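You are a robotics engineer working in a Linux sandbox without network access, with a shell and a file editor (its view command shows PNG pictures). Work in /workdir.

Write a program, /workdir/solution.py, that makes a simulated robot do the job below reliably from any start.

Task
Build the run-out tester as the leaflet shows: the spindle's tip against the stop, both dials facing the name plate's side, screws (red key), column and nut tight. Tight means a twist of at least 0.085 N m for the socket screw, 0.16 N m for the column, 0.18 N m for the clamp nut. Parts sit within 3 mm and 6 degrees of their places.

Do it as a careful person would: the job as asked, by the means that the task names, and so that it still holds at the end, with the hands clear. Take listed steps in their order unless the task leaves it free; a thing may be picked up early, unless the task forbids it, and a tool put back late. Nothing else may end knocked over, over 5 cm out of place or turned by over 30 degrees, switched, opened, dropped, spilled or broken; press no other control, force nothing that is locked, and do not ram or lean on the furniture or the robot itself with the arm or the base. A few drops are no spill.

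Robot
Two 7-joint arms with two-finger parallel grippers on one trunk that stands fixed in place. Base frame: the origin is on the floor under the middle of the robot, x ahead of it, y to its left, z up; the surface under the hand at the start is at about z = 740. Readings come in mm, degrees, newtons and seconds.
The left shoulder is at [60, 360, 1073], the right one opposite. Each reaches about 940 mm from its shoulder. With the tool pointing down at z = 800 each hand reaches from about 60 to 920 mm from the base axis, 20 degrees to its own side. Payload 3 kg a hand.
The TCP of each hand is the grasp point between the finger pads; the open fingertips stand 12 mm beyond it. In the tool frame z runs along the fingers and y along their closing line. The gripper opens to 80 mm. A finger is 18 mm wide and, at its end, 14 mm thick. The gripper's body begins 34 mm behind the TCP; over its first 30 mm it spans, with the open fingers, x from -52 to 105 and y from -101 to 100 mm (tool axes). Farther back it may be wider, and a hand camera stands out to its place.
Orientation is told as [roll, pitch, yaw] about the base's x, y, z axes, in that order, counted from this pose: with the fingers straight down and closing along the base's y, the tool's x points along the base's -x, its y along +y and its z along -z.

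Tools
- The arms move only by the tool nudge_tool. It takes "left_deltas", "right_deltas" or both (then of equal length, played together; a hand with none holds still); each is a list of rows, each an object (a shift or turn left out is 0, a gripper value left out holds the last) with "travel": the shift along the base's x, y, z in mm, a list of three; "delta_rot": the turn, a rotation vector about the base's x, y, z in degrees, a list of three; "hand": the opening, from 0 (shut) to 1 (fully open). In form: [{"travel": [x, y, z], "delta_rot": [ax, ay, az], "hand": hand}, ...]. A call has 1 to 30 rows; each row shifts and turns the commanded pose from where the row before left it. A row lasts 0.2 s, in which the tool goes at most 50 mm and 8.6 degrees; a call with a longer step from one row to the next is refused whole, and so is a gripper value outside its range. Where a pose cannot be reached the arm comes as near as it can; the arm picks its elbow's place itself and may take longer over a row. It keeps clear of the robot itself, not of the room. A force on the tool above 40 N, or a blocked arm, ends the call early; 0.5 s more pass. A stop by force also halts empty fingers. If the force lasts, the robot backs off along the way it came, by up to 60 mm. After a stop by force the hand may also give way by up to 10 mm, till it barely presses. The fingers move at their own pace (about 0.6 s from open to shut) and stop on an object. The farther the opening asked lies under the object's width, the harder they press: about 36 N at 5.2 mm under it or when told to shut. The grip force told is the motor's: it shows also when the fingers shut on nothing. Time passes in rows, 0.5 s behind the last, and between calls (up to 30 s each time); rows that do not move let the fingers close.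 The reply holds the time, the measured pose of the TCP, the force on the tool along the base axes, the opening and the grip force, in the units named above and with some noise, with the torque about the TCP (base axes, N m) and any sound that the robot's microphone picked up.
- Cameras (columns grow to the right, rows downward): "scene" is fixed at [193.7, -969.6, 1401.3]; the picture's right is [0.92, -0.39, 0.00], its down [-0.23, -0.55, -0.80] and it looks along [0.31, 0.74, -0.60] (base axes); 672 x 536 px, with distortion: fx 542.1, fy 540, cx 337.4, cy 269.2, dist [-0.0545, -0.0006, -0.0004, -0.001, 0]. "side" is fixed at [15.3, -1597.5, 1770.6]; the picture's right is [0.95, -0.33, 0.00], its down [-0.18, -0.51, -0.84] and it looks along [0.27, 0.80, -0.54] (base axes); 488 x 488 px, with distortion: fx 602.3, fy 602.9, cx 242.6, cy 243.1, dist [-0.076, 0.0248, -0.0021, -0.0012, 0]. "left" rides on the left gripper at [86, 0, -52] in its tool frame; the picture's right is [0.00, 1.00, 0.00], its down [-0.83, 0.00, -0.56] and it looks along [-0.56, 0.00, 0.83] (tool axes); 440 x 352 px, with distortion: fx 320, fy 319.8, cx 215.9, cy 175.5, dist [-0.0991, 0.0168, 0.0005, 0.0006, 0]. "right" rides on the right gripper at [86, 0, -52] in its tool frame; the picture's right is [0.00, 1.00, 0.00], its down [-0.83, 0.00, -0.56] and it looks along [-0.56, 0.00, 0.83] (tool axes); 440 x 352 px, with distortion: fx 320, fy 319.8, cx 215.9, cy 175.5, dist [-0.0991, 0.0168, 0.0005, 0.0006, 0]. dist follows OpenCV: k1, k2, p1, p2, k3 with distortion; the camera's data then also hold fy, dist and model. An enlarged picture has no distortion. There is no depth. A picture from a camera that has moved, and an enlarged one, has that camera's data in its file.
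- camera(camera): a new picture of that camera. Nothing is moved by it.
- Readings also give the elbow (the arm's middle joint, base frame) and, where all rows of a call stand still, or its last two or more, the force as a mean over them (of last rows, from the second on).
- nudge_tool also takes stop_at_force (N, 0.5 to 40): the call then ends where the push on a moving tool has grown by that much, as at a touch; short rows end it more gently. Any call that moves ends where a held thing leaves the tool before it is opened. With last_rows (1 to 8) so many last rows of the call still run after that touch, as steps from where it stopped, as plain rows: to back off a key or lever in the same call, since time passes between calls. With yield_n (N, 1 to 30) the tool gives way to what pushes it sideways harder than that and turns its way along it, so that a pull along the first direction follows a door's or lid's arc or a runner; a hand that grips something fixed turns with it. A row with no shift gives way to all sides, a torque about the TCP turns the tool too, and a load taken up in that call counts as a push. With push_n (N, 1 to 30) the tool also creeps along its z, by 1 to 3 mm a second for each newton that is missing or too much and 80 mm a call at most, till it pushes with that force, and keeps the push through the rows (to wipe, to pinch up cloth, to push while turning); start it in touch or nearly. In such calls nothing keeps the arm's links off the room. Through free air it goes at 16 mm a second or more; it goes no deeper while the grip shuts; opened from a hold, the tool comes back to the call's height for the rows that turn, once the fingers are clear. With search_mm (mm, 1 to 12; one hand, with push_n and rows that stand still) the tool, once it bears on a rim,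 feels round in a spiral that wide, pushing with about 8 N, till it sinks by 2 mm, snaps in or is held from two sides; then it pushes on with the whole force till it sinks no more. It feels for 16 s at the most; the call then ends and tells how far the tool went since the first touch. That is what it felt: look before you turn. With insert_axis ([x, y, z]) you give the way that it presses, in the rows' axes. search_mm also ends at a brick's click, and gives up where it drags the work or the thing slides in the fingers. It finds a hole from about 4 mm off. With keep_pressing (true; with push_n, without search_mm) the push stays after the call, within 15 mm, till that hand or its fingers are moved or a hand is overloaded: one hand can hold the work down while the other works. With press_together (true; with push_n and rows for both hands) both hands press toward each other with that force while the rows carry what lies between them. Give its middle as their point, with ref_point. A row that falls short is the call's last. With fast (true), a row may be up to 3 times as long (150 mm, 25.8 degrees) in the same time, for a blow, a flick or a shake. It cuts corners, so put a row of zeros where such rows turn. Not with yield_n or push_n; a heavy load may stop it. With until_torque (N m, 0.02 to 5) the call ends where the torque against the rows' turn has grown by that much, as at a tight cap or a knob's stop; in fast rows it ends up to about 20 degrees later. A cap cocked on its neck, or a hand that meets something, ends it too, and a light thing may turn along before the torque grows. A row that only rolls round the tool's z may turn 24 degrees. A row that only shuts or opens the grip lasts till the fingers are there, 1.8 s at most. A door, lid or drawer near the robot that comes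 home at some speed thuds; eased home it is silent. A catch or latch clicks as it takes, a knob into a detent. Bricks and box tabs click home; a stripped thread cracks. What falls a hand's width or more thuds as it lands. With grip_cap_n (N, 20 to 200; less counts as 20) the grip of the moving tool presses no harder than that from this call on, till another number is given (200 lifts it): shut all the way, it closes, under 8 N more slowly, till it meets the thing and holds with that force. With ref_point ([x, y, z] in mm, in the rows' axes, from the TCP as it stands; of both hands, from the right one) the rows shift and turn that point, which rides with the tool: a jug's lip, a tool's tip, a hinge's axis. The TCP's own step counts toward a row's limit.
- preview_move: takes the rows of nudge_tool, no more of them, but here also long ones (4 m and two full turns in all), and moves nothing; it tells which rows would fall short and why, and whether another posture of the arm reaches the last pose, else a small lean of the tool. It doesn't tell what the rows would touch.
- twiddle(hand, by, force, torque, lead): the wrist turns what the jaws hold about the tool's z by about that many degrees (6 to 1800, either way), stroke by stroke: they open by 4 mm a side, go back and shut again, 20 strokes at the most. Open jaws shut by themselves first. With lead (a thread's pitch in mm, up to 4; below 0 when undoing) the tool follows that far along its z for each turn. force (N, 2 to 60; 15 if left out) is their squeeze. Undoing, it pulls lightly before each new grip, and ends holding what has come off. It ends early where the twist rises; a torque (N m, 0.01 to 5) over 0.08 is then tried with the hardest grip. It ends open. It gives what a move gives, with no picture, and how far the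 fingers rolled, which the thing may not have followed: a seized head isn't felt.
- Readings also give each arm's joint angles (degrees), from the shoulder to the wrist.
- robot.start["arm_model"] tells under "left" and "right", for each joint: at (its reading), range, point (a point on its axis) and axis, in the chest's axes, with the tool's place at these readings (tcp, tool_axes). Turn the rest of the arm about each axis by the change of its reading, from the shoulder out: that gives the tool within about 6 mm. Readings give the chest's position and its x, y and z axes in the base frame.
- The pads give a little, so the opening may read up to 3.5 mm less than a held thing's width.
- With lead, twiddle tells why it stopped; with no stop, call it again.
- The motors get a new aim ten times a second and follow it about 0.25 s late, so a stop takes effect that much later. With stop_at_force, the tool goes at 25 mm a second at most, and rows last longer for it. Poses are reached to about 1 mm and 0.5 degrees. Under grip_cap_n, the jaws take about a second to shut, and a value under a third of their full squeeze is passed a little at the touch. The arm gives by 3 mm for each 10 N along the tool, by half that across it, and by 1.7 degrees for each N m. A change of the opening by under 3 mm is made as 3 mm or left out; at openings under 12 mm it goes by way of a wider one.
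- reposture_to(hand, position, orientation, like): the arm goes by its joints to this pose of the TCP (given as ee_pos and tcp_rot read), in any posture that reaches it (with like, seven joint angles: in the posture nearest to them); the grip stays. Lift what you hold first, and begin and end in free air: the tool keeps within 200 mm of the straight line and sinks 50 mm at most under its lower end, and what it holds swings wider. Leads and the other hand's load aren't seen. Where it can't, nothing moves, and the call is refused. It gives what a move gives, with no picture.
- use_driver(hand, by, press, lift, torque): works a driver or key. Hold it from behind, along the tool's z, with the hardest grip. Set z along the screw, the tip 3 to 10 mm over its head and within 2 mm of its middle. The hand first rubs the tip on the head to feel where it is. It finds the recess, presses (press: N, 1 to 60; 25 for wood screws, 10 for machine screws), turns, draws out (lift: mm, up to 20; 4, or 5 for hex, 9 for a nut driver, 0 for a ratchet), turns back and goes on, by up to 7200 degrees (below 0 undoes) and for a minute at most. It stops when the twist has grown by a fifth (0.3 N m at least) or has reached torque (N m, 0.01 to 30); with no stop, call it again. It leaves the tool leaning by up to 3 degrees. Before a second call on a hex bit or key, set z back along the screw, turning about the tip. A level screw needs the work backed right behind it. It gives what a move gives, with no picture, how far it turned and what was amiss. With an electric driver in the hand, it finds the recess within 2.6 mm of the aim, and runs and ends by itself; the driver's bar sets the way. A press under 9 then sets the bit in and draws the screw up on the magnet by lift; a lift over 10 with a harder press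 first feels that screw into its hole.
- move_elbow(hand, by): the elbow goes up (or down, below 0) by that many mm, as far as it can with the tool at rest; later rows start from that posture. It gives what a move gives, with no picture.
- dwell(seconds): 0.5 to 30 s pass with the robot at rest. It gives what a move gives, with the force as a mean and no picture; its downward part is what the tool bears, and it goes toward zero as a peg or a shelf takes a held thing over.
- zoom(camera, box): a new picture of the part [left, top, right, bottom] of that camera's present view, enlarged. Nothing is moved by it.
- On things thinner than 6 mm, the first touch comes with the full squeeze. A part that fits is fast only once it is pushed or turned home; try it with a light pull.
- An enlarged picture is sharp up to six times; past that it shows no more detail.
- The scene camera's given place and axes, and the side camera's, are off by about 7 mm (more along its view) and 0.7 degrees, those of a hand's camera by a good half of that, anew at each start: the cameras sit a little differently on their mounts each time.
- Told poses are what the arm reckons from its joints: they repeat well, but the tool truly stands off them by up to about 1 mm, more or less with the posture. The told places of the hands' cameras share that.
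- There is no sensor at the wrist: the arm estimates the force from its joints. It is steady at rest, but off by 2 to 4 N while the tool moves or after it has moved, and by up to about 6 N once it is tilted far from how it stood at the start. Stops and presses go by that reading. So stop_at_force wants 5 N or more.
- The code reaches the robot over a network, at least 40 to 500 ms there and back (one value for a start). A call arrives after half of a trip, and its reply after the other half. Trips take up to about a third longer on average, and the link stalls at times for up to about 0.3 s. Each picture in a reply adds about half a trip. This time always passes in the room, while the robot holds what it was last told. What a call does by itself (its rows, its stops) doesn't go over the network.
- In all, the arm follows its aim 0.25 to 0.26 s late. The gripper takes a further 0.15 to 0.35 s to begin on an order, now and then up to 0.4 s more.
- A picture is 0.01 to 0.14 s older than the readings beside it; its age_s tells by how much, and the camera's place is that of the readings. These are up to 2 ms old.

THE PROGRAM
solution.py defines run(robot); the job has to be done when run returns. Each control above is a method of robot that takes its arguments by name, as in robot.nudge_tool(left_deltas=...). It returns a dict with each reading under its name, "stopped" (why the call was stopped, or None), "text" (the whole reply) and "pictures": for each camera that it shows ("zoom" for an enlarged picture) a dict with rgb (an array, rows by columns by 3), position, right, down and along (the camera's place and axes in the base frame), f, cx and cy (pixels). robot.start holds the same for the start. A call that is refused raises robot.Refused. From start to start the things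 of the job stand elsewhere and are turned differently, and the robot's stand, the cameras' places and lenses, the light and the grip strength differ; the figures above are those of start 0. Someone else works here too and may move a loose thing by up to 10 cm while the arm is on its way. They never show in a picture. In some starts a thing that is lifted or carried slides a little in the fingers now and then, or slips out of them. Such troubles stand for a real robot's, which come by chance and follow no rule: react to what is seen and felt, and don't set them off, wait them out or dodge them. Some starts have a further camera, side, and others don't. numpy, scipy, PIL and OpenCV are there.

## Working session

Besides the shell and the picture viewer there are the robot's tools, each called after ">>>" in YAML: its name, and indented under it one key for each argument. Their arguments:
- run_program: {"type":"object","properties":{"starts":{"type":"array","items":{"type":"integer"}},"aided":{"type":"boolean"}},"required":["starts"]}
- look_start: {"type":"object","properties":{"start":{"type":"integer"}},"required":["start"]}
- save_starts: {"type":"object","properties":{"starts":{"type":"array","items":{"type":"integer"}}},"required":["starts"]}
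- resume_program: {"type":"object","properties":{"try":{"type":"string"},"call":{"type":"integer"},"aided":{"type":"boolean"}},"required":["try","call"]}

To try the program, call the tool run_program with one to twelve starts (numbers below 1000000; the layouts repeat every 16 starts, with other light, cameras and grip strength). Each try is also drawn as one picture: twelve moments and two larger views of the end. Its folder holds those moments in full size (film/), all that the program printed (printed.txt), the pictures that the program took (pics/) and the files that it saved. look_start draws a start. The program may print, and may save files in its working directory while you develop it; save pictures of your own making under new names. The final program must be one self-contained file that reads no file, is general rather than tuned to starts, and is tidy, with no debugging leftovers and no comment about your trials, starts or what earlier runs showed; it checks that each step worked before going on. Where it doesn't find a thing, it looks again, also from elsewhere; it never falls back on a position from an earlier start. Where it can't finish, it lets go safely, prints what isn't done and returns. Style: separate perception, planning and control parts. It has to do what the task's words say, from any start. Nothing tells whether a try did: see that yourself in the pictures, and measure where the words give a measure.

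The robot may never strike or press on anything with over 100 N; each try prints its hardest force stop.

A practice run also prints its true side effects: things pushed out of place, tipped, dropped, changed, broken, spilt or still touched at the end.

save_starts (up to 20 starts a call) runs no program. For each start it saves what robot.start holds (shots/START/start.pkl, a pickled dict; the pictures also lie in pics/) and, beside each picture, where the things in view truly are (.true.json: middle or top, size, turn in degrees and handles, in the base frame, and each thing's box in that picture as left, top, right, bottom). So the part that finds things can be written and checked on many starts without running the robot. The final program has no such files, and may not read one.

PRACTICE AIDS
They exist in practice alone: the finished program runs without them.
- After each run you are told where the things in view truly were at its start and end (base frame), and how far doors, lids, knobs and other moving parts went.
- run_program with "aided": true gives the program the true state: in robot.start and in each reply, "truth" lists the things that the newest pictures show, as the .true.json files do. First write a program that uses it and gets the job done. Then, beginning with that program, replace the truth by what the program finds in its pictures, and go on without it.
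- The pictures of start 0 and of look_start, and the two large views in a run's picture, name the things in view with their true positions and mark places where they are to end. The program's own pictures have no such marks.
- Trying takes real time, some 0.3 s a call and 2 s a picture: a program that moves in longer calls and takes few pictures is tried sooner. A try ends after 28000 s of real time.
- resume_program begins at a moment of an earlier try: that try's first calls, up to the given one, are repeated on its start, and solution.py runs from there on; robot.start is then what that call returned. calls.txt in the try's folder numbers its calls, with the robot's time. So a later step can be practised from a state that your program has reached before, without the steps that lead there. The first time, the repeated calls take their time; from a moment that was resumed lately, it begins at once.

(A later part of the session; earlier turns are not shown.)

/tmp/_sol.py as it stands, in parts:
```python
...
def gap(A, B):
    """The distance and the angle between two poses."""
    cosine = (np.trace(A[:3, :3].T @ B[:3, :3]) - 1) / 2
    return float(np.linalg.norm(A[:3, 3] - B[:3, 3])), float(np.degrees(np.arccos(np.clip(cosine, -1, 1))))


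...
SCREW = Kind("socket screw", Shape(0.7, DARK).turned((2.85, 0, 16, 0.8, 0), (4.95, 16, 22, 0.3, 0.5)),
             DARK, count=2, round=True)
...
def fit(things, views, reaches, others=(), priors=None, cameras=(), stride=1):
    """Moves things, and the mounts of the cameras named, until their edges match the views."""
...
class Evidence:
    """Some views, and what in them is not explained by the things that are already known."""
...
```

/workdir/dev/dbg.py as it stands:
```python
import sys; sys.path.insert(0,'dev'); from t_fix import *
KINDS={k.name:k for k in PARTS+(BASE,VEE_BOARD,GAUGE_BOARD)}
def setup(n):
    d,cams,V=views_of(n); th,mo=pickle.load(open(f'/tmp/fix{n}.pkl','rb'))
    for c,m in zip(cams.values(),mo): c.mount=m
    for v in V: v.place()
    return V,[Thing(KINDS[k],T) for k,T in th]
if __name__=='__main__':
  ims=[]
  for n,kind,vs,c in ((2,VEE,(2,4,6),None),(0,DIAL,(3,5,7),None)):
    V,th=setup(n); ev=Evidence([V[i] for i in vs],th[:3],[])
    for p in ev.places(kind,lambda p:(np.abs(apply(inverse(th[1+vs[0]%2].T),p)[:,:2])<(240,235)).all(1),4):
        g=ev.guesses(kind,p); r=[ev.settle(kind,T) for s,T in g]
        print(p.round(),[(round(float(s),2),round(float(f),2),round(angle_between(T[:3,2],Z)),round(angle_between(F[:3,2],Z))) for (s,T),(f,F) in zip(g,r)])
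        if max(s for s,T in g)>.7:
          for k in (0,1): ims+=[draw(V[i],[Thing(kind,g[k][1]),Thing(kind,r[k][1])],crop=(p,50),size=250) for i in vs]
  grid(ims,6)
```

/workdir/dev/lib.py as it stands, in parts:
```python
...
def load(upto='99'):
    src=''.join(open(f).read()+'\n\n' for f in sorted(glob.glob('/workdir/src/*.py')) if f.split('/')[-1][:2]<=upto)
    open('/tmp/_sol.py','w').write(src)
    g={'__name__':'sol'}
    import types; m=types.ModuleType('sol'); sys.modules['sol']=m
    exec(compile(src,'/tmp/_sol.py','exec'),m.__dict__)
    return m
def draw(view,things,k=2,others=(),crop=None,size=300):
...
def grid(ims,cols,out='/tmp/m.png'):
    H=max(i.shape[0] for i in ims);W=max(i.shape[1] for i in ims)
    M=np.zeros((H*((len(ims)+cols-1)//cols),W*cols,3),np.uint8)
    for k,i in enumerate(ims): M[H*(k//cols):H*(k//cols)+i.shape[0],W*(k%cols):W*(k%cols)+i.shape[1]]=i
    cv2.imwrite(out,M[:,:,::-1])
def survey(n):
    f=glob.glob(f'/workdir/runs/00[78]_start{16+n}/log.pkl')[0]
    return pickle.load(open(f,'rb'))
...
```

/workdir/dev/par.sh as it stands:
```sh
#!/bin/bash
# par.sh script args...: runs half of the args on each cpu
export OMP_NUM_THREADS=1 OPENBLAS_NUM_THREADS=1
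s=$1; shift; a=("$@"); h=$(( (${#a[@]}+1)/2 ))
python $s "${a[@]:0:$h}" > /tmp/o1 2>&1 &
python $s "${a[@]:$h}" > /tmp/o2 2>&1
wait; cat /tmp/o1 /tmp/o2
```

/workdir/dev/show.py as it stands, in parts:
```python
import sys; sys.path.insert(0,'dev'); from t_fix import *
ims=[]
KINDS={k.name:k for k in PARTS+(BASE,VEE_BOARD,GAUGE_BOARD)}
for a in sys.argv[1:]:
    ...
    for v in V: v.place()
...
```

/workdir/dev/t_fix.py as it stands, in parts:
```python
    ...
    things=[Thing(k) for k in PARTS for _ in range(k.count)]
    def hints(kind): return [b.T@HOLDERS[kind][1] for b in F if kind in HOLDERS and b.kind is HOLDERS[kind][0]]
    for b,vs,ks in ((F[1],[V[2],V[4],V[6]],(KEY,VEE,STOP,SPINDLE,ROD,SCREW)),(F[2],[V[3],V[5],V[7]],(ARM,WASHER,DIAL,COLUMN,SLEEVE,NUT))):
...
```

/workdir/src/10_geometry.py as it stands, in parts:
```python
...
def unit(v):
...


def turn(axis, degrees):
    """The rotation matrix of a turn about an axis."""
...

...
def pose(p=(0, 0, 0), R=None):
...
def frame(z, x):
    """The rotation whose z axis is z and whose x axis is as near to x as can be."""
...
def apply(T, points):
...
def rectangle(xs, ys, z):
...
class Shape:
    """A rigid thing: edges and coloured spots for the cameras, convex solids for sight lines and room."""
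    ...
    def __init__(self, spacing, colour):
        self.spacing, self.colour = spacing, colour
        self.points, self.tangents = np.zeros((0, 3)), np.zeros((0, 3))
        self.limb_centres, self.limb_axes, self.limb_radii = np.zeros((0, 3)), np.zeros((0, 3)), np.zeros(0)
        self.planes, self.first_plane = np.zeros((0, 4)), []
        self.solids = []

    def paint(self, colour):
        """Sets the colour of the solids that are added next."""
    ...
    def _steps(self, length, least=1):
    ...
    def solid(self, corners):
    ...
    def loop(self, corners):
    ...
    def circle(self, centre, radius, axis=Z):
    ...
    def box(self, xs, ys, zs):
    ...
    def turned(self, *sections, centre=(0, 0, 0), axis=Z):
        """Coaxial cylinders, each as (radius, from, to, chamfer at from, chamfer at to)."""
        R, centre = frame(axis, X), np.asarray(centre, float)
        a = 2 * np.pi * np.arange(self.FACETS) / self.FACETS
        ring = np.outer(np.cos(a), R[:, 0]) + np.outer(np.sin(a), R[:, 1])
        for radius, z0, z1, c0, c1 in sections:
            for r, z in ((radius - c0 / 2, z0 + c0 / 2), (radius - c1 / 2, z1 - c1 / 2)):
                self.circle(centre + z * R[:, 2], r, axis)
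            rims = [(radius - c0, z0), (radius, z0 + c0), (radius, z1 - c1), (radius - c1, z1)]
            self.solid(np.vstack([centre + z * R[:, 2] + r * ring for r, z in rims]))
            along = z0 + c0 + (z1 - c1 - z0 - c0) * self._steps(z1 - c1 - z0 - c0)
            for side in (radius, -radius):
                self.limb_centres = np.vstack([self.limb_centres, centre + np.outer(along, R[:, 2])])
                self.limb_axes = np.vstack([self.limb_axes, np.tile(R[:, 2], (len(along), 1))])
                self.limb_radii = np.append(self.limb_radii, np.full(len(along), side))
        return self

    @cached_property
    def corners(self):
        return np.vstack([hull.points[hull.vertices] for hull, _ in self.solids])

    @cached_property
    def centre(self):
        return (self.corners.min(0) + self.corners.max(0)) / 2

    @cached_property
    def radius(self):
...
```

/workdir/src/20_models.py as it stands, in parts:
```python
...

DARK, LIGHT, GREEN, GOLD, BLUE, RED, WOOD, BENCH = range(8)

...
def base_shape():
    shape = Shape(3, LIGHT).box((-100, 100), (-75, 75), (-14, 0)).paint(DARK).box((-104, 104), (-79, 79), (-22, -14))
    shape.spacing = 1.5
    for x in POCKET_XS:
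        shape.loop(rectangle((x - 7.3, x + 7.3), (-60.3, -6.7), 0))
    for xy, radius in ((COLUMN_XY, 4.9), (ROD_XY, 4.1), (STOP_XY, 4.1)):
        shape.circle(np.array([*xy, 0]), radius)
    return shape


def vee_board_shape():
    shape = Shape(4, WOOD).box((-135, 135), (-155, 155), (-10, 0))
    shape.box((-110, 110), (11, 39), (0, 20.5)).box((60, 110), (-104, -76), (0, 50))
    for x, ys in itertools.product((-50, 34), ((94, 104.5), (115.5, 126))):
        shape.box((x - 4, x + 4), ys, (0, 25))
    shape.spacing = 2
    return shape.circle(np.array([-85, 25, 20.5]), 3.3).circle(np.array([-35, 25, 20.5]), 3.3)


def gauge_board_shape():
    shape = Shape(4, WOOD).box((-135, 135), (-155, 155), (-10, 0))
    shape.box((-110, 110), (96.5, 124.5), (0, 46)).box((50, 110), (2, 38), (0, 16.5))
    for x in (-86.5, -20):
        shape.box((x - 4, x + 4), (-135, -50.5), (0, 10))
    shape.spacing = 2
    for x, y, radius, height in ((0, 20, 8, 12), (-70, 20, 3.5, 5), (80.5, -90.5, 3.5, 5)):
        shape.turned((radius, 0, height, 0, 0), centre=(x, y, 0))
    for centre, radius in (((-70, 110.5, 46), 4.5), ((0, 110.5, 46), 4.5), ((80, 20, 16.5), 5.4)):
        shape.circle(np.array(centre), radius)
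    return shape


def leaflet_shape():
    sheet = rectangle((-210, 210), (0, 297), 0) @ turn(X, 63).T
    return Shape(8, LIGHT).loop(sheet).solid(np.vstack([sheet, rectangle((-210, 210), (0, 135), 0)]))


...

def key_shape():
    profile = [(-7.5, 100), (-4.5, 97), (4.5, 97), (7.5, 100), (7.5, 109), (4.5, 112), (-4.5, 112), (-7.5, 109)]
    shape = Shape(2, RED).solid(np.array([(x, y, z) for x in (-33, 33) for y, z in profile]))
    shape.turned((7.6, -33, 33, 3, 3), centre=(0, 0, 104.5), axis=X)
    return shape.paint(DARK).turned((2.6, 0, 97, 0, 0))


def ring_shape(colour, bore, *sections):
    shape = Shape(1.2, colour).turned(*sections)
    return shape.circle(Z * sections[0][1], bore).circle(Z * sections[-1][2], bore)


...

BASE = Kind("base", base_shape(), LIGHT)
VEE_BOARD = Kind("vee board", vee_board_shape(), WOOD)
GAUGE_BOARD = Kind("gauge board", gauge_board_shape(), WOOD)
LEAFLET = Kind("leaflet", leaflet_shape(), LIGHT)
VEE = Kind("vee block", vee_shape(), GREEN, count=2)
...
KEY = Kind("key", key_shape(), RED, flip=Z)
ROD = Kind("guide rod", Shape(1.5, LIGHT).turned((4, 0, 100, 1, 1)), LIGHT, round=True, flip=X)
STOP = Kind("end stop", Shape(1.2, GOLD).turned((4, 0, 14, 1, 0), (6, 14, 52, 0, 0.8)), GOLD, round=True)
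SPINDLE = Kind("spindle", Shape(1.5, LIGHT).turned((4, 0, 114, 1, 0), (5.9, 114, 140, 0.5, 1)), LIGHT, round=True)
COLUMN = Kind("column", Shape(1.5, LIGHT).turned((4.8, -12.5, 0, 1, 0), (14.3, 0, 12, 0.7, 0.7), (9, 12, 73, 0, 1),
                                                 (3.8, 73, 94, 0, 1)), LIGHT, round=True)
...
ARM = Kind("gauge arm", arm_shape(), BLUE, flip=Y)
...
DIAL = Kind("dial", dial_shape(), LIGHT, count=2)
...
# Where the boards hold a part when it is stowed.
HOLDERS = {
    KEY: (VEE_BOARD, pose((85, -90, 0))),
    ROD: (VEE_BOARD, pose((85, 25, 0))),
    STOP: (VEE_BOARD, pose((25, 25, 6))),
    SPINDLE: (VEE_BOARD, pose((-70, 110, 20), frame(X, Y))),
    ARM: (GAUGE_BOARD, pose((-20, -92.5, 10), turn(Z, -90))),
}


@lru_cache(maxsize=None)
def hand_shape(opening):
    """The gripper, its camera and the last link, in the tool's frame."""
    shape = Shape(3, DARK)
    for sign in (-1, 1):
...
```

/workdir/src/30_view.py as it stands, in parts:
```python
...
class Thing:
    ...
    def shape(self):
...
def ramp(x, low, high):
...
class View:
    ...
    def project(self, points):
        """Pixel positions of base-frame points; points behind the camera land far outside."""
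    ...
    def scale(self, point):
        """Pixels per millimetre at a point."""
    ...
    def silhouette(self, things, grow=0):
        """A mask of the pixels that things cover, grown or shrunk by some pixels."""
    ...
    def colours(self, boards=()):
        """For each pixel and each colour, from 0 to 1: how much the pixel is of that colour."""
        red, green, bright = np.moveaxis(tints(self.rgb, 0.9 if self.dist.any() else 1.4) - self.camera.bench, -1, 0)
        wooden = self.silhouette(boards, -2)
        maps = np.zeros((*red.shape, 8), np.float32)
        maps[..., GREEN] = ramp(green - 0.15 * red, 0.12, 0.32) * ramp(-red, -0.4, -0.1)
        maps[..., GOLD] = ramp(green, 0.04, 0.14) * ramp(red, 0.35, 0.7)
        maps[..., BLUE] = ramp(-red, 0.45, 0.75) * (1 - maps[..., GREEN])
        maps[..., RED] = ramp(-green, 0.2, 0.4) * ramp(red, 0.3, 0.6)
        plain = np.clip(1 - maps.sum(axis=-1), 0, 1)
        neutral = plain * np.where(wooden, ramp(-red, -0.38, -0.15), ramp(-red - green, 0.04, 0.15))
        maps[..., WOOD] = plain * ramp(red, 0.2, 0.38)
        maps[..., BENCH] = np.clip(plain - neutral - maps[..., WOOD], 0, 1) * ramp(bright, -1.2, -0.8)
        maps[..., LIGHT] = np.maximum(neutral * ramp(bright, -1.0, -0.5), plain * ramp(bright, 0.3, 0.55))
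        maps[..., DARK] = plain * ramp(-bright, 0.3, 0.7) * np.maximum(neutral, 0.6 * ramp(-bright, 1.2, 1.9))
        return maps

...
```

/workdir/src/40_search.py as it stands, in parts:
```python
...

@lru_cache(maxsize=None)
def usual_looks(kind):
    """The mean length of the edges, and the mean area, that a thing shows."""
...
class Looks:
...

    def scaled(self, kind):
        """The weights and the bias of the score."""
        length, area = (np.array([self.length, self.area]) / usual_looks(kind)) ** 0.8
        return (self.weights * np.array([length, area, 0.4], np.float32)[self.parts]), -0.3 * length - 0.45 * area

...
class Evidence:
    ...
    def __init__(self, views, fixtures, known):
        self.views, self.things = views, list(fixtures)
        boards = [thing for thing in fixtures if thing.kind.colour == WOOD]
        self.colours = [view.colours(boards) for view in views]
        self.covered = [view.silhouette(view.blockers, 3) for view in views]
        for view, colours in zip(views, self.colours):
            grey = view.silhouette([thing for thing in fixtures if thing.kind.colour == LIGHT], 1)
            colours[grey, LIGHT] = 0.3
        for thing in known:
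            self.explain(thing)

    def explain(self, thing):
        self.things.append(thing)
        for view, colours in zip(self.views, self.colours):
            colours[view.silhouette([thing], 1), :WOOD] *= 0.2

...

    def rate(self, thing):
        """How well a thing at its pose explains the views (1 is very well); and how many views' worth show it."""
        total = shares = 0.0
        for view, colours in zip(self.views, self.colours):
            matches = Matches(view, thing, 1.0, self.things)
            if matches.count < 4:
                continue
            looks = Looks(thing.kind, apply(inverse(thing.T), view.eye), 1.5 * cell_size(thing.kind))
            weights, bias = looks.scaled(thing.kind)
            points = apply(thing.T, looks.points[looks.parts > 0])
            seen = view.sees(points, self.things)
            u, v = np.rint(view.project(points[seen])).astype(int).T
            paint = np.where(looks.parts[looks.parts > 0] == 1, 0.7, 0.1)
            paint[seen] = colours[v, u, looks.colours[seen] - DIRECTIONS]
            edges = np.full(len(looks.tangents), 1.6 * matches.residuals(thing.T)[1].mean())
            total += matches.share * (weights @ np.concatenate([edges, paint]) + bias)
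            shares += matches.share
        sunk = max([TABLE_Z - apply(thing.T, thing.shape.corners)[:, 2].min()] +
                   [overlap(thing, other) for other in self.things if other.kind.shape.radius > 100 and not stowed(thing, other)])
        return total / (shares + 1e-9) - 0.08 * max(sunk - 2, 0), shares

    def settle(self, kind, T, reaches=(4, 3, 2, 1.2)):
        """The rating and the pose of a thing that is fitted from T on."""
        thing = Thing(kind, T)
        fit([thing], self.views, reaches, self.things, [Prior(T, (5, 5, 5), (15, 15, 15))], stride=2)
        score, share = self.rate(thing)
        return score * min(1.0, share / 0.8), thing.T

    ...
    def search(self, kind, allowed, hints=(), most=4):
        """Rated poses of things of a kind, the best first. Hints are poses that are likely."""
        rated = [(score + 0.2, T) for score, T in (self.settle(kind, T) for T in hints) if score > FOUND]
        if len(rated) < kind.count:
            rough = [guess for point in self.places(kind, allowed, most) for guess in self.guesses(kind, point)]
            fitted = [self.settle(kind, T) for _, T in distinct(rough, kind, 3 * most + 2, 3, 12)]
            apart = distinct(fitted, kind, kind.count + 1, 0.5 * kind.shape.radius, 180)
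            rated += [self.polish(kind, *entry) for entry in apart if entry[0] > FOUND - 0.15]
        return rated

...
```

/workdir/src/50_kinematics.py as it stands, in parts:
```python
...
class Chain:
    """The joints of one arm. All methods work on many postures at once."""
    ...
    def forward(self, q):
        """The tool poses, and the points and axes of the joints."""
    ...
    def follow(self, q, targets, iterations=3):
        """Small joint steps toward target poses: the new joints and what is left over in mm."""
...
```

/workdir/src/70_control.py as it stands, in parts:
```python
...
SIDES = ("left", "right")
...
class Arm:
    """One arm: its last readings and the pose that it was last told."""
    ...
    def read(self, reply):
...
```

```bash
cd /workdir; python - <<'E'
s=open('src/40_search.py').read()
s=s.replace('''    def rate(self, thing):
        """How well a thing at its pose explains the views (1 is very well); and how many views' worth show it."""
        total = shares = 0.0
''','''    def rate(self, thing, expected=False):
        """How well a thing at its pose explains the views (1 is very well); and how many views' worth show it.

        A pose that shows more of the thing rates higher, unless the thing is expected to be just there."""
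        total = shares = 0.0
''')
s=s.replace("            weights, bias = looks.scaled(thing.kind)\n            points","            weights, bias = looks.scaled(thing.kind, 0.0 if expected else 0.8)\n            points")
s=s.replace("    def scaled(self, kind):","    def scaled(self, kind, power=0.8):").replace("usual_looks(kind)) ** 0.8","usual_looks(kind)) ** power")
s=s.replace("def settle(self, kind, T, reaches=(4, 3, 2, 1.2)):","def settle(self, kind, T, expected=False):").replace("fit([thing], self.views, reaches, self.things, [Prior","fit([thing], self.views, (4, 3, 2, 1.2), self.things, [Prior")
s=s.replace("score, share = self.rate(thing)\n","score, share = self.rate(thing, expected)\n").replace("(self.settle(kind, T) for T in hints)","(self.settle(kind, T, True) for T in hints)")
s=s.replace("[(score + 0.2, T) for","[(score + 0.3, T) for")
open('src/40_search.py','w').write(s)
E
dev/par.sh dev/t_fix.py 0 1 2 3 4 5 6 7 8 9 10 11 12 13 14 15
```

```text
0  gau1.27 key?1.36 vee0.85 vee0.80 end1.33 was0.95 dia0.86 dia0.77 col0.77 spi1.13 gui0.88 sle0.79 cla0.95 soc0.67 soc0.52 4 20
1  gau1.28 key?1.27 vee0.87 vee0.85 end1.27 was1.29 dia0.89 dia0.66 col1.17 spi1.21 gui0.86 sle0.86 cla1.11 soc0.75 soc0.70 4 21
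2  gau1.19 key?1.29 vee1.11 vee0.68 end1.24 was1.01 dia0.73 dia0.70 col0.80 spi1.23 gui0.91 sle0.78 cla1.17 soc0.68 [socket screw e296.4 t84/81 s0.44] 3 22
3  gau1.21 key?1.36 vee0.87 vee0.64 end1.24 was0.87 dia0.82 dia0.80 col0.77 spi1.13 gui0.79 sle0.78 [clamp nut e3.3 t1/0 s0.82] soc0.77 soc0.67 3 21
4  gau1.12 key?1.26 vee0.52 vee0.42 end1.15 [washer e0.9 t8/0 s1.28] [dial e3.8 t85/90 s0.77] dia0.63 col0.60 spi1.21 gui0.66 sle0.56 cla0.76 [socket screw e283.6 t84/81 s0.48] soc0.41 4 22
5  gau1.29 key?1.38 vee0.91 vee0.75 end1.30 was1.43 dia0.87 dia0.75 [column MISSING] spi1.12 gui0.92 sle0.77 cla0.75 soc0.91 soc0.84 3 23
6  gau1.16 key?1.25 vee0.81 vee0.79 end1.23 was1.24 dia0.76 dia0.56 col0.77 spi1.08 gui0.83 sle0.66 cla0.92 soc0.71 soc0.44 3 20
7  [gauge arm e3.2 t2/0 s0.64] key?1.28 vee0.92 vee0.76 end1.33 [washer e4.8 t8/0 s0.91] [dial e14.9 t94/90 s0.47] [dial MISSING] [column e6.5 t95/95 s0.54] spi1.02 gui0.92 [sleeve MISSING] [clamp nut e6.2 t7/0 s0.43] soc0.86 [socket screw e283.6 t82/81 s0.53] 3 30
8  gau1.27 key?1.35 vee0.85 vee0.83 end1.21 was1.28 dia0.73 dia0.73 col0.99 spi1.12 gui0.81 sle0.76 cla1.12 soc0.62 soc0.60 4 22
9  gau1.29 key?1.27 vee0.82 vee0.59 end1.18 was1.56 dia0.87 dia0.85 col1.01 spi1.13 gui0.75 sle0.65 cla0.93 soc0.72 soc0.49 4 22
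10  gau1.16 key?1.28 vee0.89 vee0.78 end1.22 was1.35 dia0.85 dia0.71 col0.68 spi1.06 gui0.80 sle0.74 cla1.09 soc0.54 soc0.53 4 23
11  gau1.27 key?1.38 vee1.15 vee0.66 end1.30 [washer e1.3 t10/0 s1.22] dia0.93 dia0.75 col0.96 spi1.26 gui0.83 sle0.91 cla1.13 [socket screw e283.4 t156/81 s0.59] soc0.56 3 21
12  gau1.36 key?1.41 vee0.98 vee0.96 end1.28 was1.61 dia0.93 dia0.88 col0.67 spi1.05 gui0.89 sle0.78 cla1.10 soc0.68 soc0.58 3 20
13  gau1.33 key?1.24 vee0.64 vee0.61 end1.14 was1.54 dia1.00 dia0.80 col0.50 spi1.22 gui0.82 sle0.89 cla1.00 [socket screw e307.1 t105/81 s0.35] [socket screw MISSING] 3 21
14  gau1.09 key?1.24 vee0.90 vee0.76 end1.30 was1.28 dia0.71 dia0.68 col1.00 spi1.19 gui0.82 sle0.64 cla0.97 soc0.65 soc0.57 3 21
15  gau1.22 key?1.27 vee0.77 vee0.75 end1.30 was1.26 dia0.91 dia0.85 col0.87 spi1.05 gui0.82 sle0.76 cla0.58 soc0.77 [socket screw e272.7 t91/81 s0.50] 3 21
```

```bash
cd /workdir; cat > /tmp/a.py <<'E'
import sys; sys.path.insert(0,'dev'); from dbg import *
ims=[]
V,th=setup(7); th=[t for t in th if t.T is not None]
for i in (3,5,7): ims.append(draw(V[i],th,k=1.3,others=th))
V,th=setup(13); th=[t for t in th if t.T is not None]
for i in (2,4,6): ims.append(draw(V[i],th[3:],k=1.3,others=th))
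V,th=setup(11); th=[t for t in th if t.T is not None]
for i in (2,4,6): ims.append(draw(V[i],[t for t in th if t.kind is SCREW],k=1.3,others=th))
grid(ims,3)
d=survey(7); print([(m[0],gap(m[2][-1],m[4])) for m in d['moves'][:8]])
E
python /tmp/a.py
```

```text
[('left', (0.5714606746497063, 0.22360677504447465)), ('right', (0.9692896100091789, 0.5099018891301632)), ('left', (0.6666432023237655, 0.33004742114017627)), ('right', (0.20513495122037081, 0.39352230184885806)), ('left', (1.1190099120060346, 0.17918682659988203)), ('right', (0.6668960271112225, 0.19999999999981224)), ('left', (0.6218935116554838, 0.39070120953108123)), ('right', (1.182343906673668, 0.23618663051581562))]
```

View /tmp/m.png

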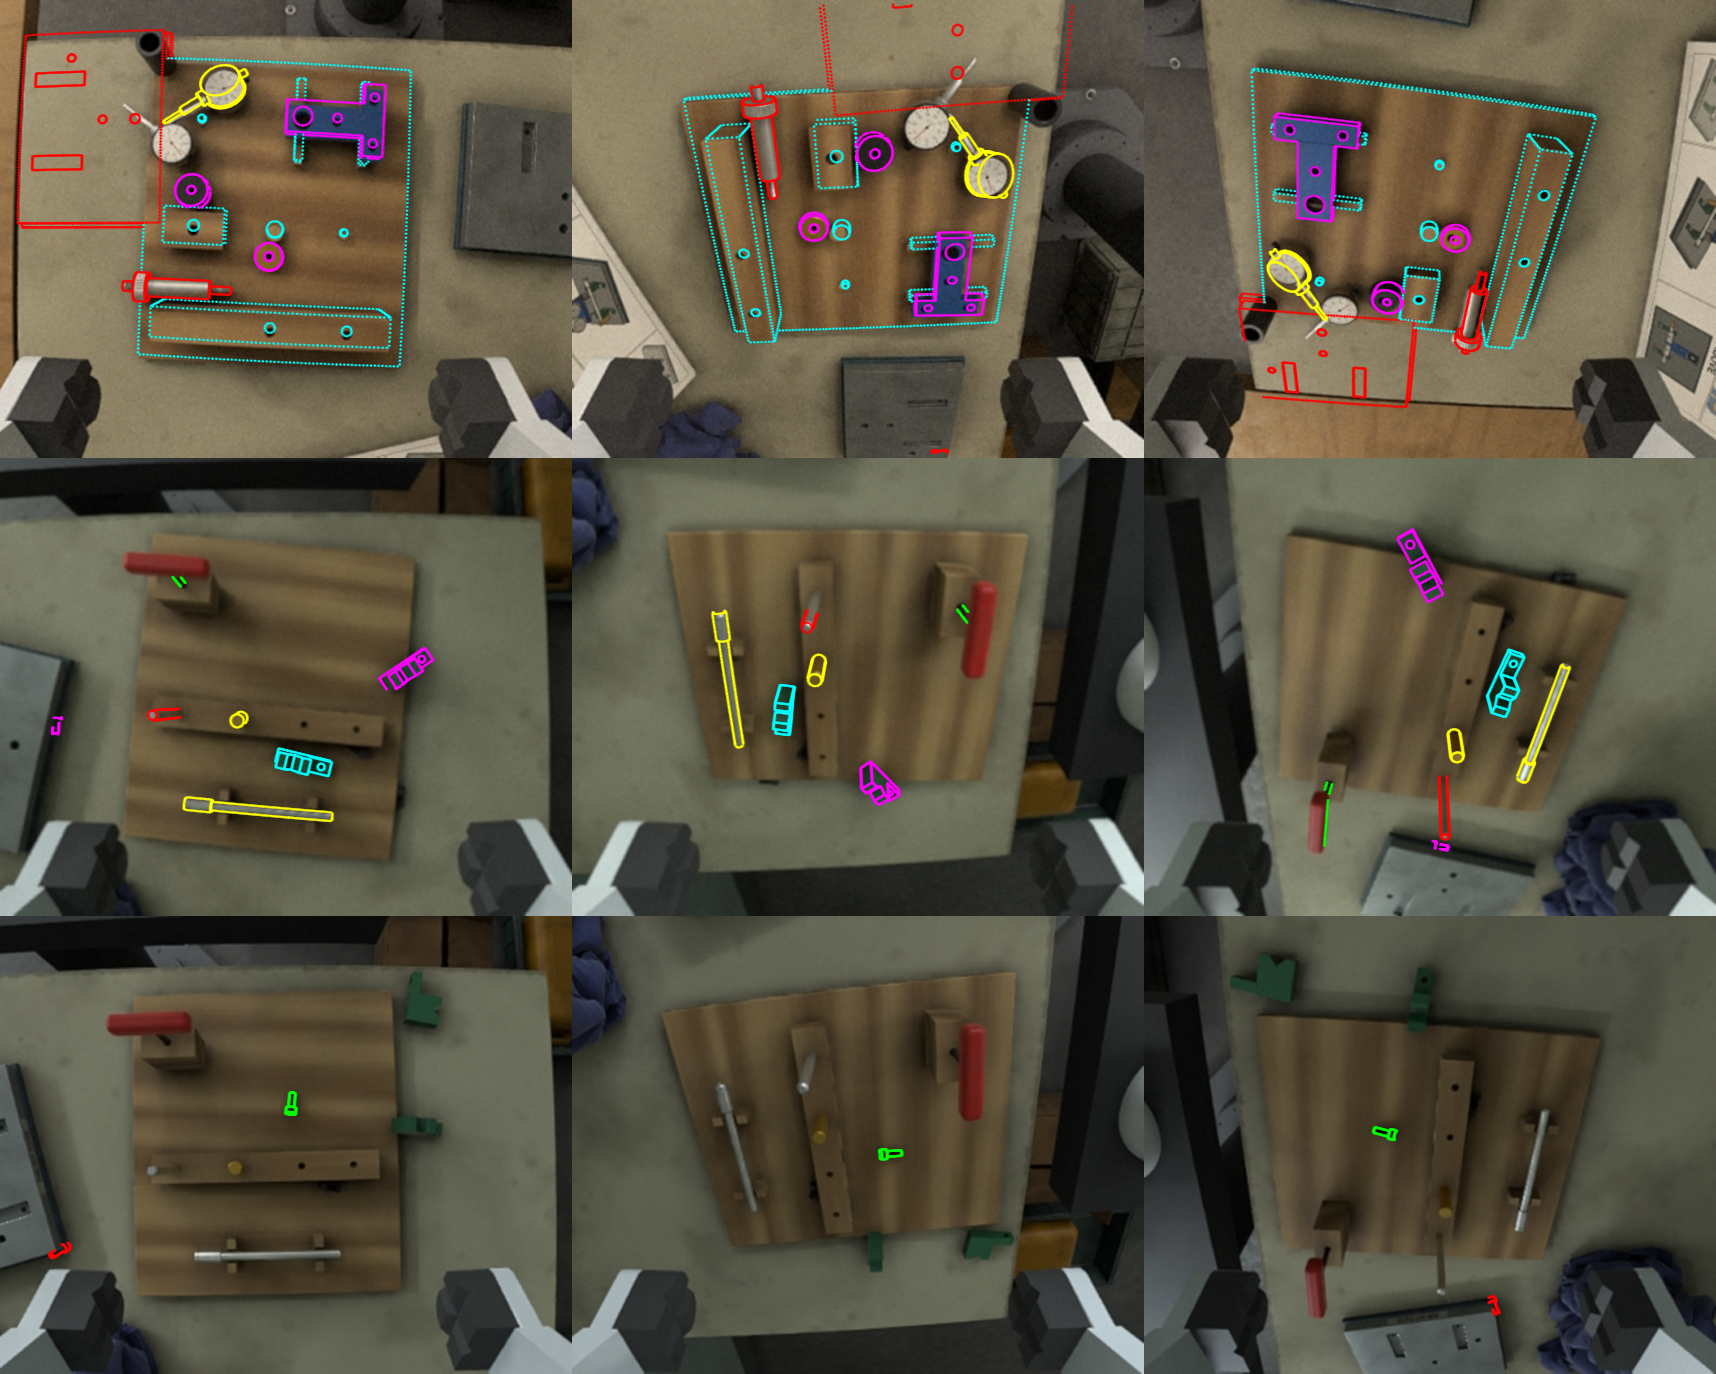

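```bash
cd /workdir; python - <<'E'
s=open('src/10_geometry.py').read()
i=s.index('            along = z0 + c0 + (z1'); j=s.index('    @cached_property\n    def corners')
s=s[:i]+'''            self.sides(centre + (z0 + c0) * R[:, 2], centre + (z1 - c1) * R[:, 2], radius)
        return self

    def sides(self, a, b, radius):
        """The two outlines of a cylinder from a to b, which depend on where it is seen from."""
        centres = a + np.outer(self._steps(np.linalg.norm(b - a)), b - a)
        for side in (radius, -radius):
            self.limb_centres = np.vstack([self.limb_centres, centres])
            self.limb_axes = np.vstack([self.limb_axes, np.tile(unit(b - a), (len(centres), 1))])
            self.limb_radii = np.append(self.limb_radii, np.full(len(centres), side))
        return self

    def rounded_box(self, xs, ys, zs, radius):
        inner = np.array(list(itertools.product(*((low + radius, high - radius) for low, high in (xs, ys, zs)))))
        for a, b in itertools.combinations(inner, 2):
            if np.count_nonzero(a - b) == 1:
                self.sides(a, b, radius)
        ways = unit([way for way in itertools.product((-1, 0, 1), repeat=3) if any(way)])
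        return self.solid((inner[:, None] + radius * ways).reshape(-1, 3))

    def hole(self, centre, radius):
        self.holes.append((np.asarray(centre, float), radius))
        return self.circle(self.holes[-1][0], radius)

'''+s[j:]
s=s.replace("        self.solids = []\n","        self.solids, self.holes = [], []\n")
open('src/10_geometry.py','w').write(s)
s=open('src/20_models.py').read()
s=s.replace("DARK, LIGHT, GREEN, GOLD, BLUE, RED, WOOD, BENCH = range(8)","DARK, LIGHT, GREEN, GOLD, BLUE, RED, WOOD, BENCH, GREY = COLOURS = range(9)")
s=s.replace("Shape(3, LIGHT).box((-100, 100), (-75, 75), (-14, 0)).paint(DARK).box","Shape(3, GREY).box((-100, 100), (-75, 75), (-14, 0)).box")
s=s.replace("        shape.circle(np.array([*xy, 0]), radius)","        shape.hole((*xy, 0), radius)")
s=s.replace("shape.circle(np.array([-85, 25, 20.5]), 3.3).circle(np.array([-35, 25, 20.5]), 3.3)","shape.hole((-85, 25, 20.5), 3.3).hole((-35, 25, 20.5), 3.3)")
s=s.replace("        shape.circle(np.array(centre), radius)","        shape.hole(centre, radius)")
s=s.replace("Shape(8, LIGHT).loop(sheet)","Shape(8, GREY).loop(sheet)").replace('base_shape(), LIGHT)','base_shape(), GREY)').replace('leaflet_shape(), LIGHT)','leaflet_shape(), GREY)')
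i=s.index('def key_shape'); j=s.index('def ring_shape')
s=s[:i]+'''def key_shape():
    return Shape(2, RED).rounded_box((-33, 33), (-7.5, 7.5), (97, 112), 4).paint(DARK).turned((2.6, 0, 97, 0, 0))


'''+s[j:]
i=s.index('HOLDERS = {'); j=s.index('@lru_cache(maxsize=None)\ndef hand_shape')
s=s[:i]+'''HOLDERS = {
    KEY: [(VEE_BOARD, pose((85, -90, 0)))],
    ROD: [(VEE_BOARD, pose((85, 25, 0)))],
    STOP: [(VEE_BOARD, pose((25, 25, 6)))],
    SPINDLE: [(VEE_BOARD, pose((-70, 110, 20), frame(X, Y)))],
    SCREW: [(VEE_BOARD, pose((x, 25, 4.5))) for x in (-85, -35)],
    ARM: [(GAUGE_BOARD, pose((-20, -92.5, 10), turn(Z, -90)))],
    COLUMN: [(GAUGE_BOARD, pose((80, 20, 16.5)))],
    DIAL: [(GAUGE_BOARD, pose((x, 110.5, 72), turn(Z, yaw))) for x in (-70, 0) for yaw in (0, 180)],
}


'''+s[j:]
open('src/20_models.py','w').write(s)
s=open('src/30_view.py').read()
s=s.replace("np.zeros((*red.shape, 8), np.float32)","np.zeros((*red.shape, len(COLOURS)), np.float32)")
s=s.replace("        maps[..., LIGHT] = np.maximum(neutral * ramp(bright, -1.0, -0.5), plain * ramp(bright, 0.3, 0.55))\n","        maps[..., GREY] = neutral\n        maps[..., LIGHT] = np.maximum(neutral * ramp(bright, -1.0, -0.5), plain * ramp(bright, 0.5, 0.7))\n")
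open('src/30_view.py','w').write(s)
s=open('src/40_search.py').read()
s=s.replace('''            grey = view.silhouette([thing for thing in fixtures if thing.kind.colour == LIGHT], 1)
            colours[grey, LIGHT] = 0.3
''','''            self.discount(view, colours, fixtures)
''').replace('''    def explain(self, thing):''','''    @staticmethod
    def discount(view, colours, fixtures):
        """Takes out what only looks like a part: the grey fixtures, the base's dark sides, and holes."""
        colours[view.silhouette([thing for thing in fixtures if thing.kind.colour == GREY], 1), LIGHT] = 0.3
        dark = view.silhouette([thing for thing in fixtures if thing.kind.colour == GREY], 2).astype(np.uint8)
        for thing in fixtures:
            pixels = lambda points: np.rint(view.project(apply(thing.T, points))).astype(np.int32)
            if thing.kind is BASE:
                cv2.fillConvexPoly(dark, pixels(rectangle((-97, 97), (-72, 72), 0)), 0)
            for centre, radius in thing.shape.holes:
                cv2.circle(dark, pixels(centre).tolist(), int(min(radius * view.scale(apply(thing.T, centre)) + 2, 99)), 1, -1)
        colours[dark > 0, DARK] *= 0.3

    def explain(self, thing):''')
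open('src/40_search.py','w').write(s)
s=open('dev/t_fix.py').read()
s=s.replace("[b.T@HOLDERS[kind][1] for b in F if kind in HOLDERS and b.kind is HOLDERS[kind][0]]","[b.T@T for b in F for k,T in HOLDERS.get(kind,[]) if b.kind is k]")
open('dev/t_fix.py','w').write(s)
E
dev/par.sh dev/t_fix.py 2 4 5 7 11 13 15 3
cat > /tmp/a.py <<'E'
import sys; sys.path.insert(0,'dev'); from lib import *
S=load(); from sol import *
np.set_printoptions(linewidth=200,suppress=True,precision=0)
for n in (0,7):
    d=survey(n); arms={s:Arm(s,d['start']) for s in SIDES}
    for side,q0,path,q1,T,st in d['moves']:
        c=arms[side].chain; q=q0[None]
        for P in path: q,e=c.follow(q,P[None])
        print(side[0],len(path),q1,q[0]-q1,round(e[0],1),round(gap(c.forward(q1[None])[0][0],T)[0],1))
E
python /tmp/a.py
```

```text
2  gau1.19 key?1.22 vee1.11 vee0.68 end1.24 was1.01 dia0.73 dia0.70 col0.80 spi1.23 gui0.91 sle0.78 cla1.17 soc0.68 [socket screw e1.5 t88/81 s0.49] 3 21
4  gau1.10 key?1.16 vee0.52 vee0.42 end1.15 [washer e0.9 t8/0 s1.28] [dial e3.8 t85/90 s0.76] dia0.64 col0.46 spi1.21 gui0.66 sle0.57 cla0.77 soc0.49 soc0.41 3 23
5  gau1.29 key?1.40 vee0.91 vee0.75 end1.30 was1.44 dia0.86 dia0.75 col1.18 spi1.13 gui0.91 sle0.80 cla0.78 soc0.91 soc0.84 3 20
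7  gau0.99 key?1.29 vee0.95 vee0.74 end1.33 was1.22 dia0.73 dia0.74 col0.70 spi1.02 gui0.90 sle0.39 cla0.71 soc0.83 soc0.48 3 23
11  gau1.27 key?1.24 vee1.15 vee0.66 end1.30 [washer e1.3 t10/0 s1.22] dia0.93 dia0.72 col0.96 spi1.26 gui0.83 sle0.91 cla1.13 soc0.54 [socket screw e1.6 t95/81 s0.42] 3 22
13  gau1.33 key?1.22 vee0.65 vee0.61 end1.14 was1.53 dia1.00 dia0.81 col0.54 spi1.22 gui0.82 sle0.89 cla1.00 [socket screw MISSING] [socket screw MISSING] 4 21
15  gau1.22 key?1.35 vee0.77 vee0.75 end1.30 was1.26 dia0.91 dia0.85 col0.88 spi1.05 gui0.82 sle0.77 cla0.58 soc0.76 soc0.42 4 23
3  gau1.21 key?1.33 vee0.87 vee0.63 end1.24 was0.87 dia0.82 dia0.80 col0.77 spi1.12 gui0.79 sle0.78 [clamp nut e3.3 t1/0 s0.81] soc0.77 soc0.61 3 22
l 5 [ 12.   6.  -5.  95.   5. 113.   8.] [ 1.  0. -1. -0.  0.  0.  0.] 0.0 0.9
r 5 [  5.   7.   5.  94.   5. 113.  10.] [ 0. -0. -0.  0.  0. -0.  0.] 0.0 0.3
l 4 [ 18.   4.   1. 112.  12.  99.  18.] [ 0.  0. -0. -0. -0.  0. -0.] 0.0 0.7
r 4 [ -4.   1.  -3. 113.  -4. 102.  -6.] [-0.  0.  0.  0. -0.  0. -0.] 0.0 0.4
l 12 [ 22. -17.  18. 139.  13.  55. 117.] [ 0.  0. -0. -0. -0. -0.  1.] 0.0 0.3
r 12 [ -4. -28. -20. 146. -18.  60. -98.] [-0.  0.  0.  0.  0. -0. -1.] 0.0 0.8
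l 21 [ 38. -36. -21. 152. -20.  66. -56.] [ 5. -1. -4. -0. -3.  1.  2.] 0.0 0.2
r 21 [-22. -38.  26. 151.  23.  66.  75.] [ 0. -0. -0.  0.  0. -0. -0.] 0.0 0.4
r 6 [-24. -11.  68. 148.  18.  38. 105.] [ 0. -0.  0.  0.  0. -0. -0.] 0.0 1.1
l 11 [ 16. -28. -21. 148. -11.  59.   4.] [-0. -0.  0.  0. -0. -0. -0.] 0.0 0.6
r 11 [-30.  26.  59. 122.  -3.  76.  34.] [ 0. -1. -0.  0.  0. -0. -0.] 0.0 0.6
r 11 [-23. -26.  58. 159.  35.  41. -70.] [ 2.  1. -2.  0. -1. -0.  1.] 0.0 0.7
r 10 [-56. -35.  44. 146.  26.  63. -30.] [ 0. -0. -0.  0.  0. -0.  0.] 0.0 0.4
l 11 [ 49.   9.   4. 131.  -1.  40. -22.] [ 3. -0. -4. -0.  1.  0. -0.] 0.0 0.5
l 11 [46. 36. -3. 88. 26. 85. 35.] [-2. -0.  2.  0. -1. -0.  0.] 0.0 0.4
l 11 [ 96.  29. -40. 109.  25.  50. 118.] [-2. -1.  2. -0. -2. -0.  1.] 4.1 0.2
l 5 [  4.   6.   4.  95.   4. 113.   8.] [-0.  0. -0. -0.  0.  0.  0.] 0.0 0.6
r 5 [  6.   6.   4.  94.   5. 113.  10.] [ 0.  0. -0. -0.  0.  0.  0.] 0.0 0.5
l 5 [ -1.  39.  -0.  59.  -0. 118.  -1.] [ 0. -0. -0.  0. -0. -0.  0.] 0.0 0.5
r 4 [  6.  48.   3.  42.   4. 125.  10.] [ 0.  0. -0. -0.  0.  0.  0.] 0.1 0.7
l 12 [ 13.   1.  -3. 119.   7.  59.  91.] [ 0. -0. -0.  0. -0.  0.  0.] 0.0 1.1
r 12 [ -7.   2.   7. 117.  -7.  62. -81.] [-0.  0.  0. -0.  0.  0. -0.] 0.0 0.5
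l 21 [  0.   2. -12. 118.  -7.  59. -94.] [ 1.  0. -1. -0.  0.  0.  0.] 0.0 0.1
r 21 [  9.   8.  13. 109.   5.  61. 105.] [-1.  0.  1.  0. -0. -0. -0.] 0.0 0.3
r 6 [ 41.  33.   2.  94.  -2.  53. 119.] [-1.  0.  1.  0. -1.  0.  0.] 1.0 1.1
l 11 [ -4. -26.  -2. 148.  -1.  58.  -5.] [ 0. -0. -0.  0. -0. -0. -0.] 0.0 0.3
r 11 [ 24.  69.  20.  31.   1. 110.  40.] [-3.  3. 11. -2. -8.  2. -1.] 5.8 0.6
r 11 [  6.  24.  31. 114. -16.  46. -26.] [-0.  1.  0. -1. -1.  2. -3.] 0.0 0.2
r 10 [-22. -28.  13. 150.   8.  56. -11.] [-1.  2.  1. -2. -1.  2. -3.] 0.0 0.7
l 10 [ 16.  14.  11. 123.  -4.  43. -46.] [ 1. -0. -1.  0.  0. -0.  0.] 0.0 0.3
l 11 [ 22.  50.   4.  62.  12. 100.  24.] [ 0.  0. -0. -0.  0.  0. -0.] 0.0 0.4
l 11 [ 47.  24. -11. 110.   6.  47. 108.] [ 0. -0. -0.  0.  0.  0. -0.] 0.0 0.5
```

```bash
cd /workdir
cat > /tmp/a.py <<'E'
import sys; sys.path.insert(0,'dev'); from lib import *
S=load(); from sol import *
np.set_printoptions(linewidth=200,suppress=True,precision=1)
for n in (0,7,9):
  d=survey(n)
  print(d['start']['chest position'],d['start']['chest axes'],d['start']['left_ee_pos'],d['start']['right_ee_pos'])
for s in SIDES:
    a=Arm(s,d['start']); T,p,ax=a.chain.forward(a.joints[None]); print(a.joints,d['start'][s+'_elbow']); print(np.c_[p[0],ax[0]]); print(T[0])
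print(d['start'].keys())
E
python /tmp/a.py; cat runs/006_start1/printed.txt | cut -c1-400 | head -30
```

```text
[0.2, 0.1, 1073.0] [[1.0, 0.0, 0.0], [0.0, 1.0, 0.0], [0.0, 0.0, 1.0]] [520.1, 124.7, 1072.7] [487.8, -338.7, 989.4]
[-0.0, -0.0, 1073.2] [[1.0, 0.0, 0.0], [0.0, 1.0, 0.0], [0.0, 0.0, 1.0]] [580.5, 354.7, 1027.1] [596.5, -237.7, 1039.8]
[-0.0, 0.1, 1073.0] [[1.0, 0.0, 0.0], [0.0, 1.0, 0.0], [0.0, 0.0, 1.0]] [482.2, 293.5, 1027.3] [536.5, -233.1, 1035.2]
[  3.7 -17.7   5.1 144.6   2.   53.    7.4] [42.1, 354.0, 1399.0]
[[  60.   360.1 1073.     0.     0.    -1. ]
 [  60.   360.1 1073.     0.1    1.     0. ]
 [ -35.9  366.3 1374.1    0.3   -0.    -1. ]
 [  41.8  353.9 1399.     0.1    1.     0. ]
 [ 394.9  305.3 1234.1   -0.8    0.1    0.6]
 [ 394.9  305.3 1234.1    0.1    1.    -0. ]
 [ 482.2  294.  1127.1   -0.     0.     1. ]]
[[  -1.    -0.     0.   482.3]
 [  -0.     1.    -0.   293.8]
 [  -0.    -0.    -1.  1027.1]
 [   0.     0.     0.     1. ]]
[  9.1  -6.9   5.7 132.1   0.8  54.8  14.3] [102.2, -345.2, 1397.1]
[[  60.  -359.9 1073.     0.     0.     1. ]
 [  60.  -359.9 1073.    -0.2    1.     0. ]
 [  22.5 -365.9 1386.7   -0.1   -0.     1. ]
 [ 101.7 -344.9 1396.6   -0.3    1.    -0. ]
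 [ 451.5 -254.6 1242.4    0.8    0.2   -0.6]
 [ 451.5 -254.6 1242.4   -0.2    1.    -0. ]
 [ 536.7 -232.9 1135.4   -0.    -0.    -1. ]]
[[  -1.    -0.    -0.   536.7]
 [  -0.     1.    -0.  -233. ]
 [   0.    -0.    -1.  1035.4]
 [   0.     0.     0.     1. ]]
dict_keys(['stopped', 'text', 't', 'left_ee_pos', 'left_tcp_rot', 'left_contact_force', 'left_wrist_torque', 'left_grip_width', 'left_finger_force', 'left_joint angles', 'left_elbow', 'right_ee_pos', 'right_tcp_rot', 'right_contact_force', 'right_wrist_torque', 'right_grip_width', 'right_finger_force', 'right_joint angles', 'right_elbow', 'chest position', 'chest axes', 'truth', 'arm_model'])
go 3.9 None [450.0, 101.0, 999.7] [0.0, 0.0, 0.1] [1.5, 0.5, -0.3] 39.9 0.1
zero 5.4 None [450.0, 99.5, 999.9] [0.0, 0.0, 0.1] [0.8, 0.4, -0.4] 39.9 0.0
zero 6.1 None [450.0, 99.6, 999.8] [0.0, 0.0, 0.1] [0.8, 0.3, -0.4] 39.9 0.0
zero 6.9 None [450.0, 99.6, 999.8] [0.0, 0.0, 0.1] [0.8, 0.3, -0.4] 39.9 0.1
[0.3, 0, 0] 7.6 None [450.0, 99.6, 999.8] [0.0, 0.0, 0.1] [0.8, 0.3, -0.4] 39.9 0.0
[0.3, 0, 0] 8.3 None [450.0, 99.6, 999.8] [0.0, 0.0, 0.1] [0.8, 0.4, -0.3] 39.9 0.0
[0.3, 0, 0] 9.1 None [451.0, 100.5, 999.9] [0.0, 0.0, 0.1] [1.1, -0.3, -0.4] 39.9 0.1
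[-0.3, 0, 0] 9.8 None [450.9, 100.4, 999.9] [0.0, 0.0, 0.1] [1.1, -0.3, -0.4] 39.9 0.1
[-0.3, 0, 0] 10.6 None [450.9, 100.4, 999.9] [0.0, 0.0, 0.1] [1.2, -0.3, -0.4] 39.9 0.0
[-0.3, 0, 0] 11.4 None [450.1, 99.5, 999.7] [0.0, 0.0, 0.1] [1.5, 0.2, -1.5] 39.9 0.0
[0, 0, -0.5] 12.1 None [450.1, 99.6, 999.8] [0.0, 0.0, 0.1] [1.5, 0.2, -1.4] 39.9 0.0
[0, 0, -0.5] 12.9 None [450.1, 99.6, 999.7] [0.0, 0.0, 0.1] [1.5, 0.3, -1.5] 39.9 0.0
[0, 0, 1] 13.6 None [450.1, 99.6, 999.8] [0.0, 0.0, 0.1] [1.6, 0.3, -1.5] 39.9 0.1
[0, 30, 0] 14.3 None [450.2, 129.8, 1000.5] [-0.1, 0.0, 0.1] [1.6, 0.6, -1.4] 39.9 0.1
[0, -30, 0] 15.1 None [449.9, 100.2, 1000.7] [0.2, 0.0, 0.1] [1.5, 1.3, -0.5] 39.9 0.1
[0, 0, 0] 15.8 None [450.0, 99.9, 1000.6] [0.0, 0.0, 0.1] [1.3, 1.4, -1.0] 39.9 0.0
look 19.0 None [449.9, 100.1, 1000.8] [0.0, 0.0, 0.1] [-0.3, 2.1, -1.3] 39.9 0.1
look 19.9 None [450.0, 99.7, 1000.7] [0.0, 0.0, 0.1] [0.5, 0.9, -1.4] 39.9 0.2
look 23.5 None [450.0, 100.1, 999.6] [-0.2, 0.1, -89.9] [1.3, 1.3, -2.1] 39.9 0.2
look 24.3 None [449.8, 99.8, 999.6] [-0.1, 0.1, -89.9] [1.7, 1.6, -2.3] 39.9 0.0
x 27.9 None [450.7, 100.3, 999.0] [-90.0, 0.0, 0.3] [0.9, 1.0, -3.7] 39.9 0.0
look 28.7 None [450.7, 100.3, 999.0] [-89.9, -0.1, 0.2] [1.2, 1.3, -2.9] 39.9 0.1
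```

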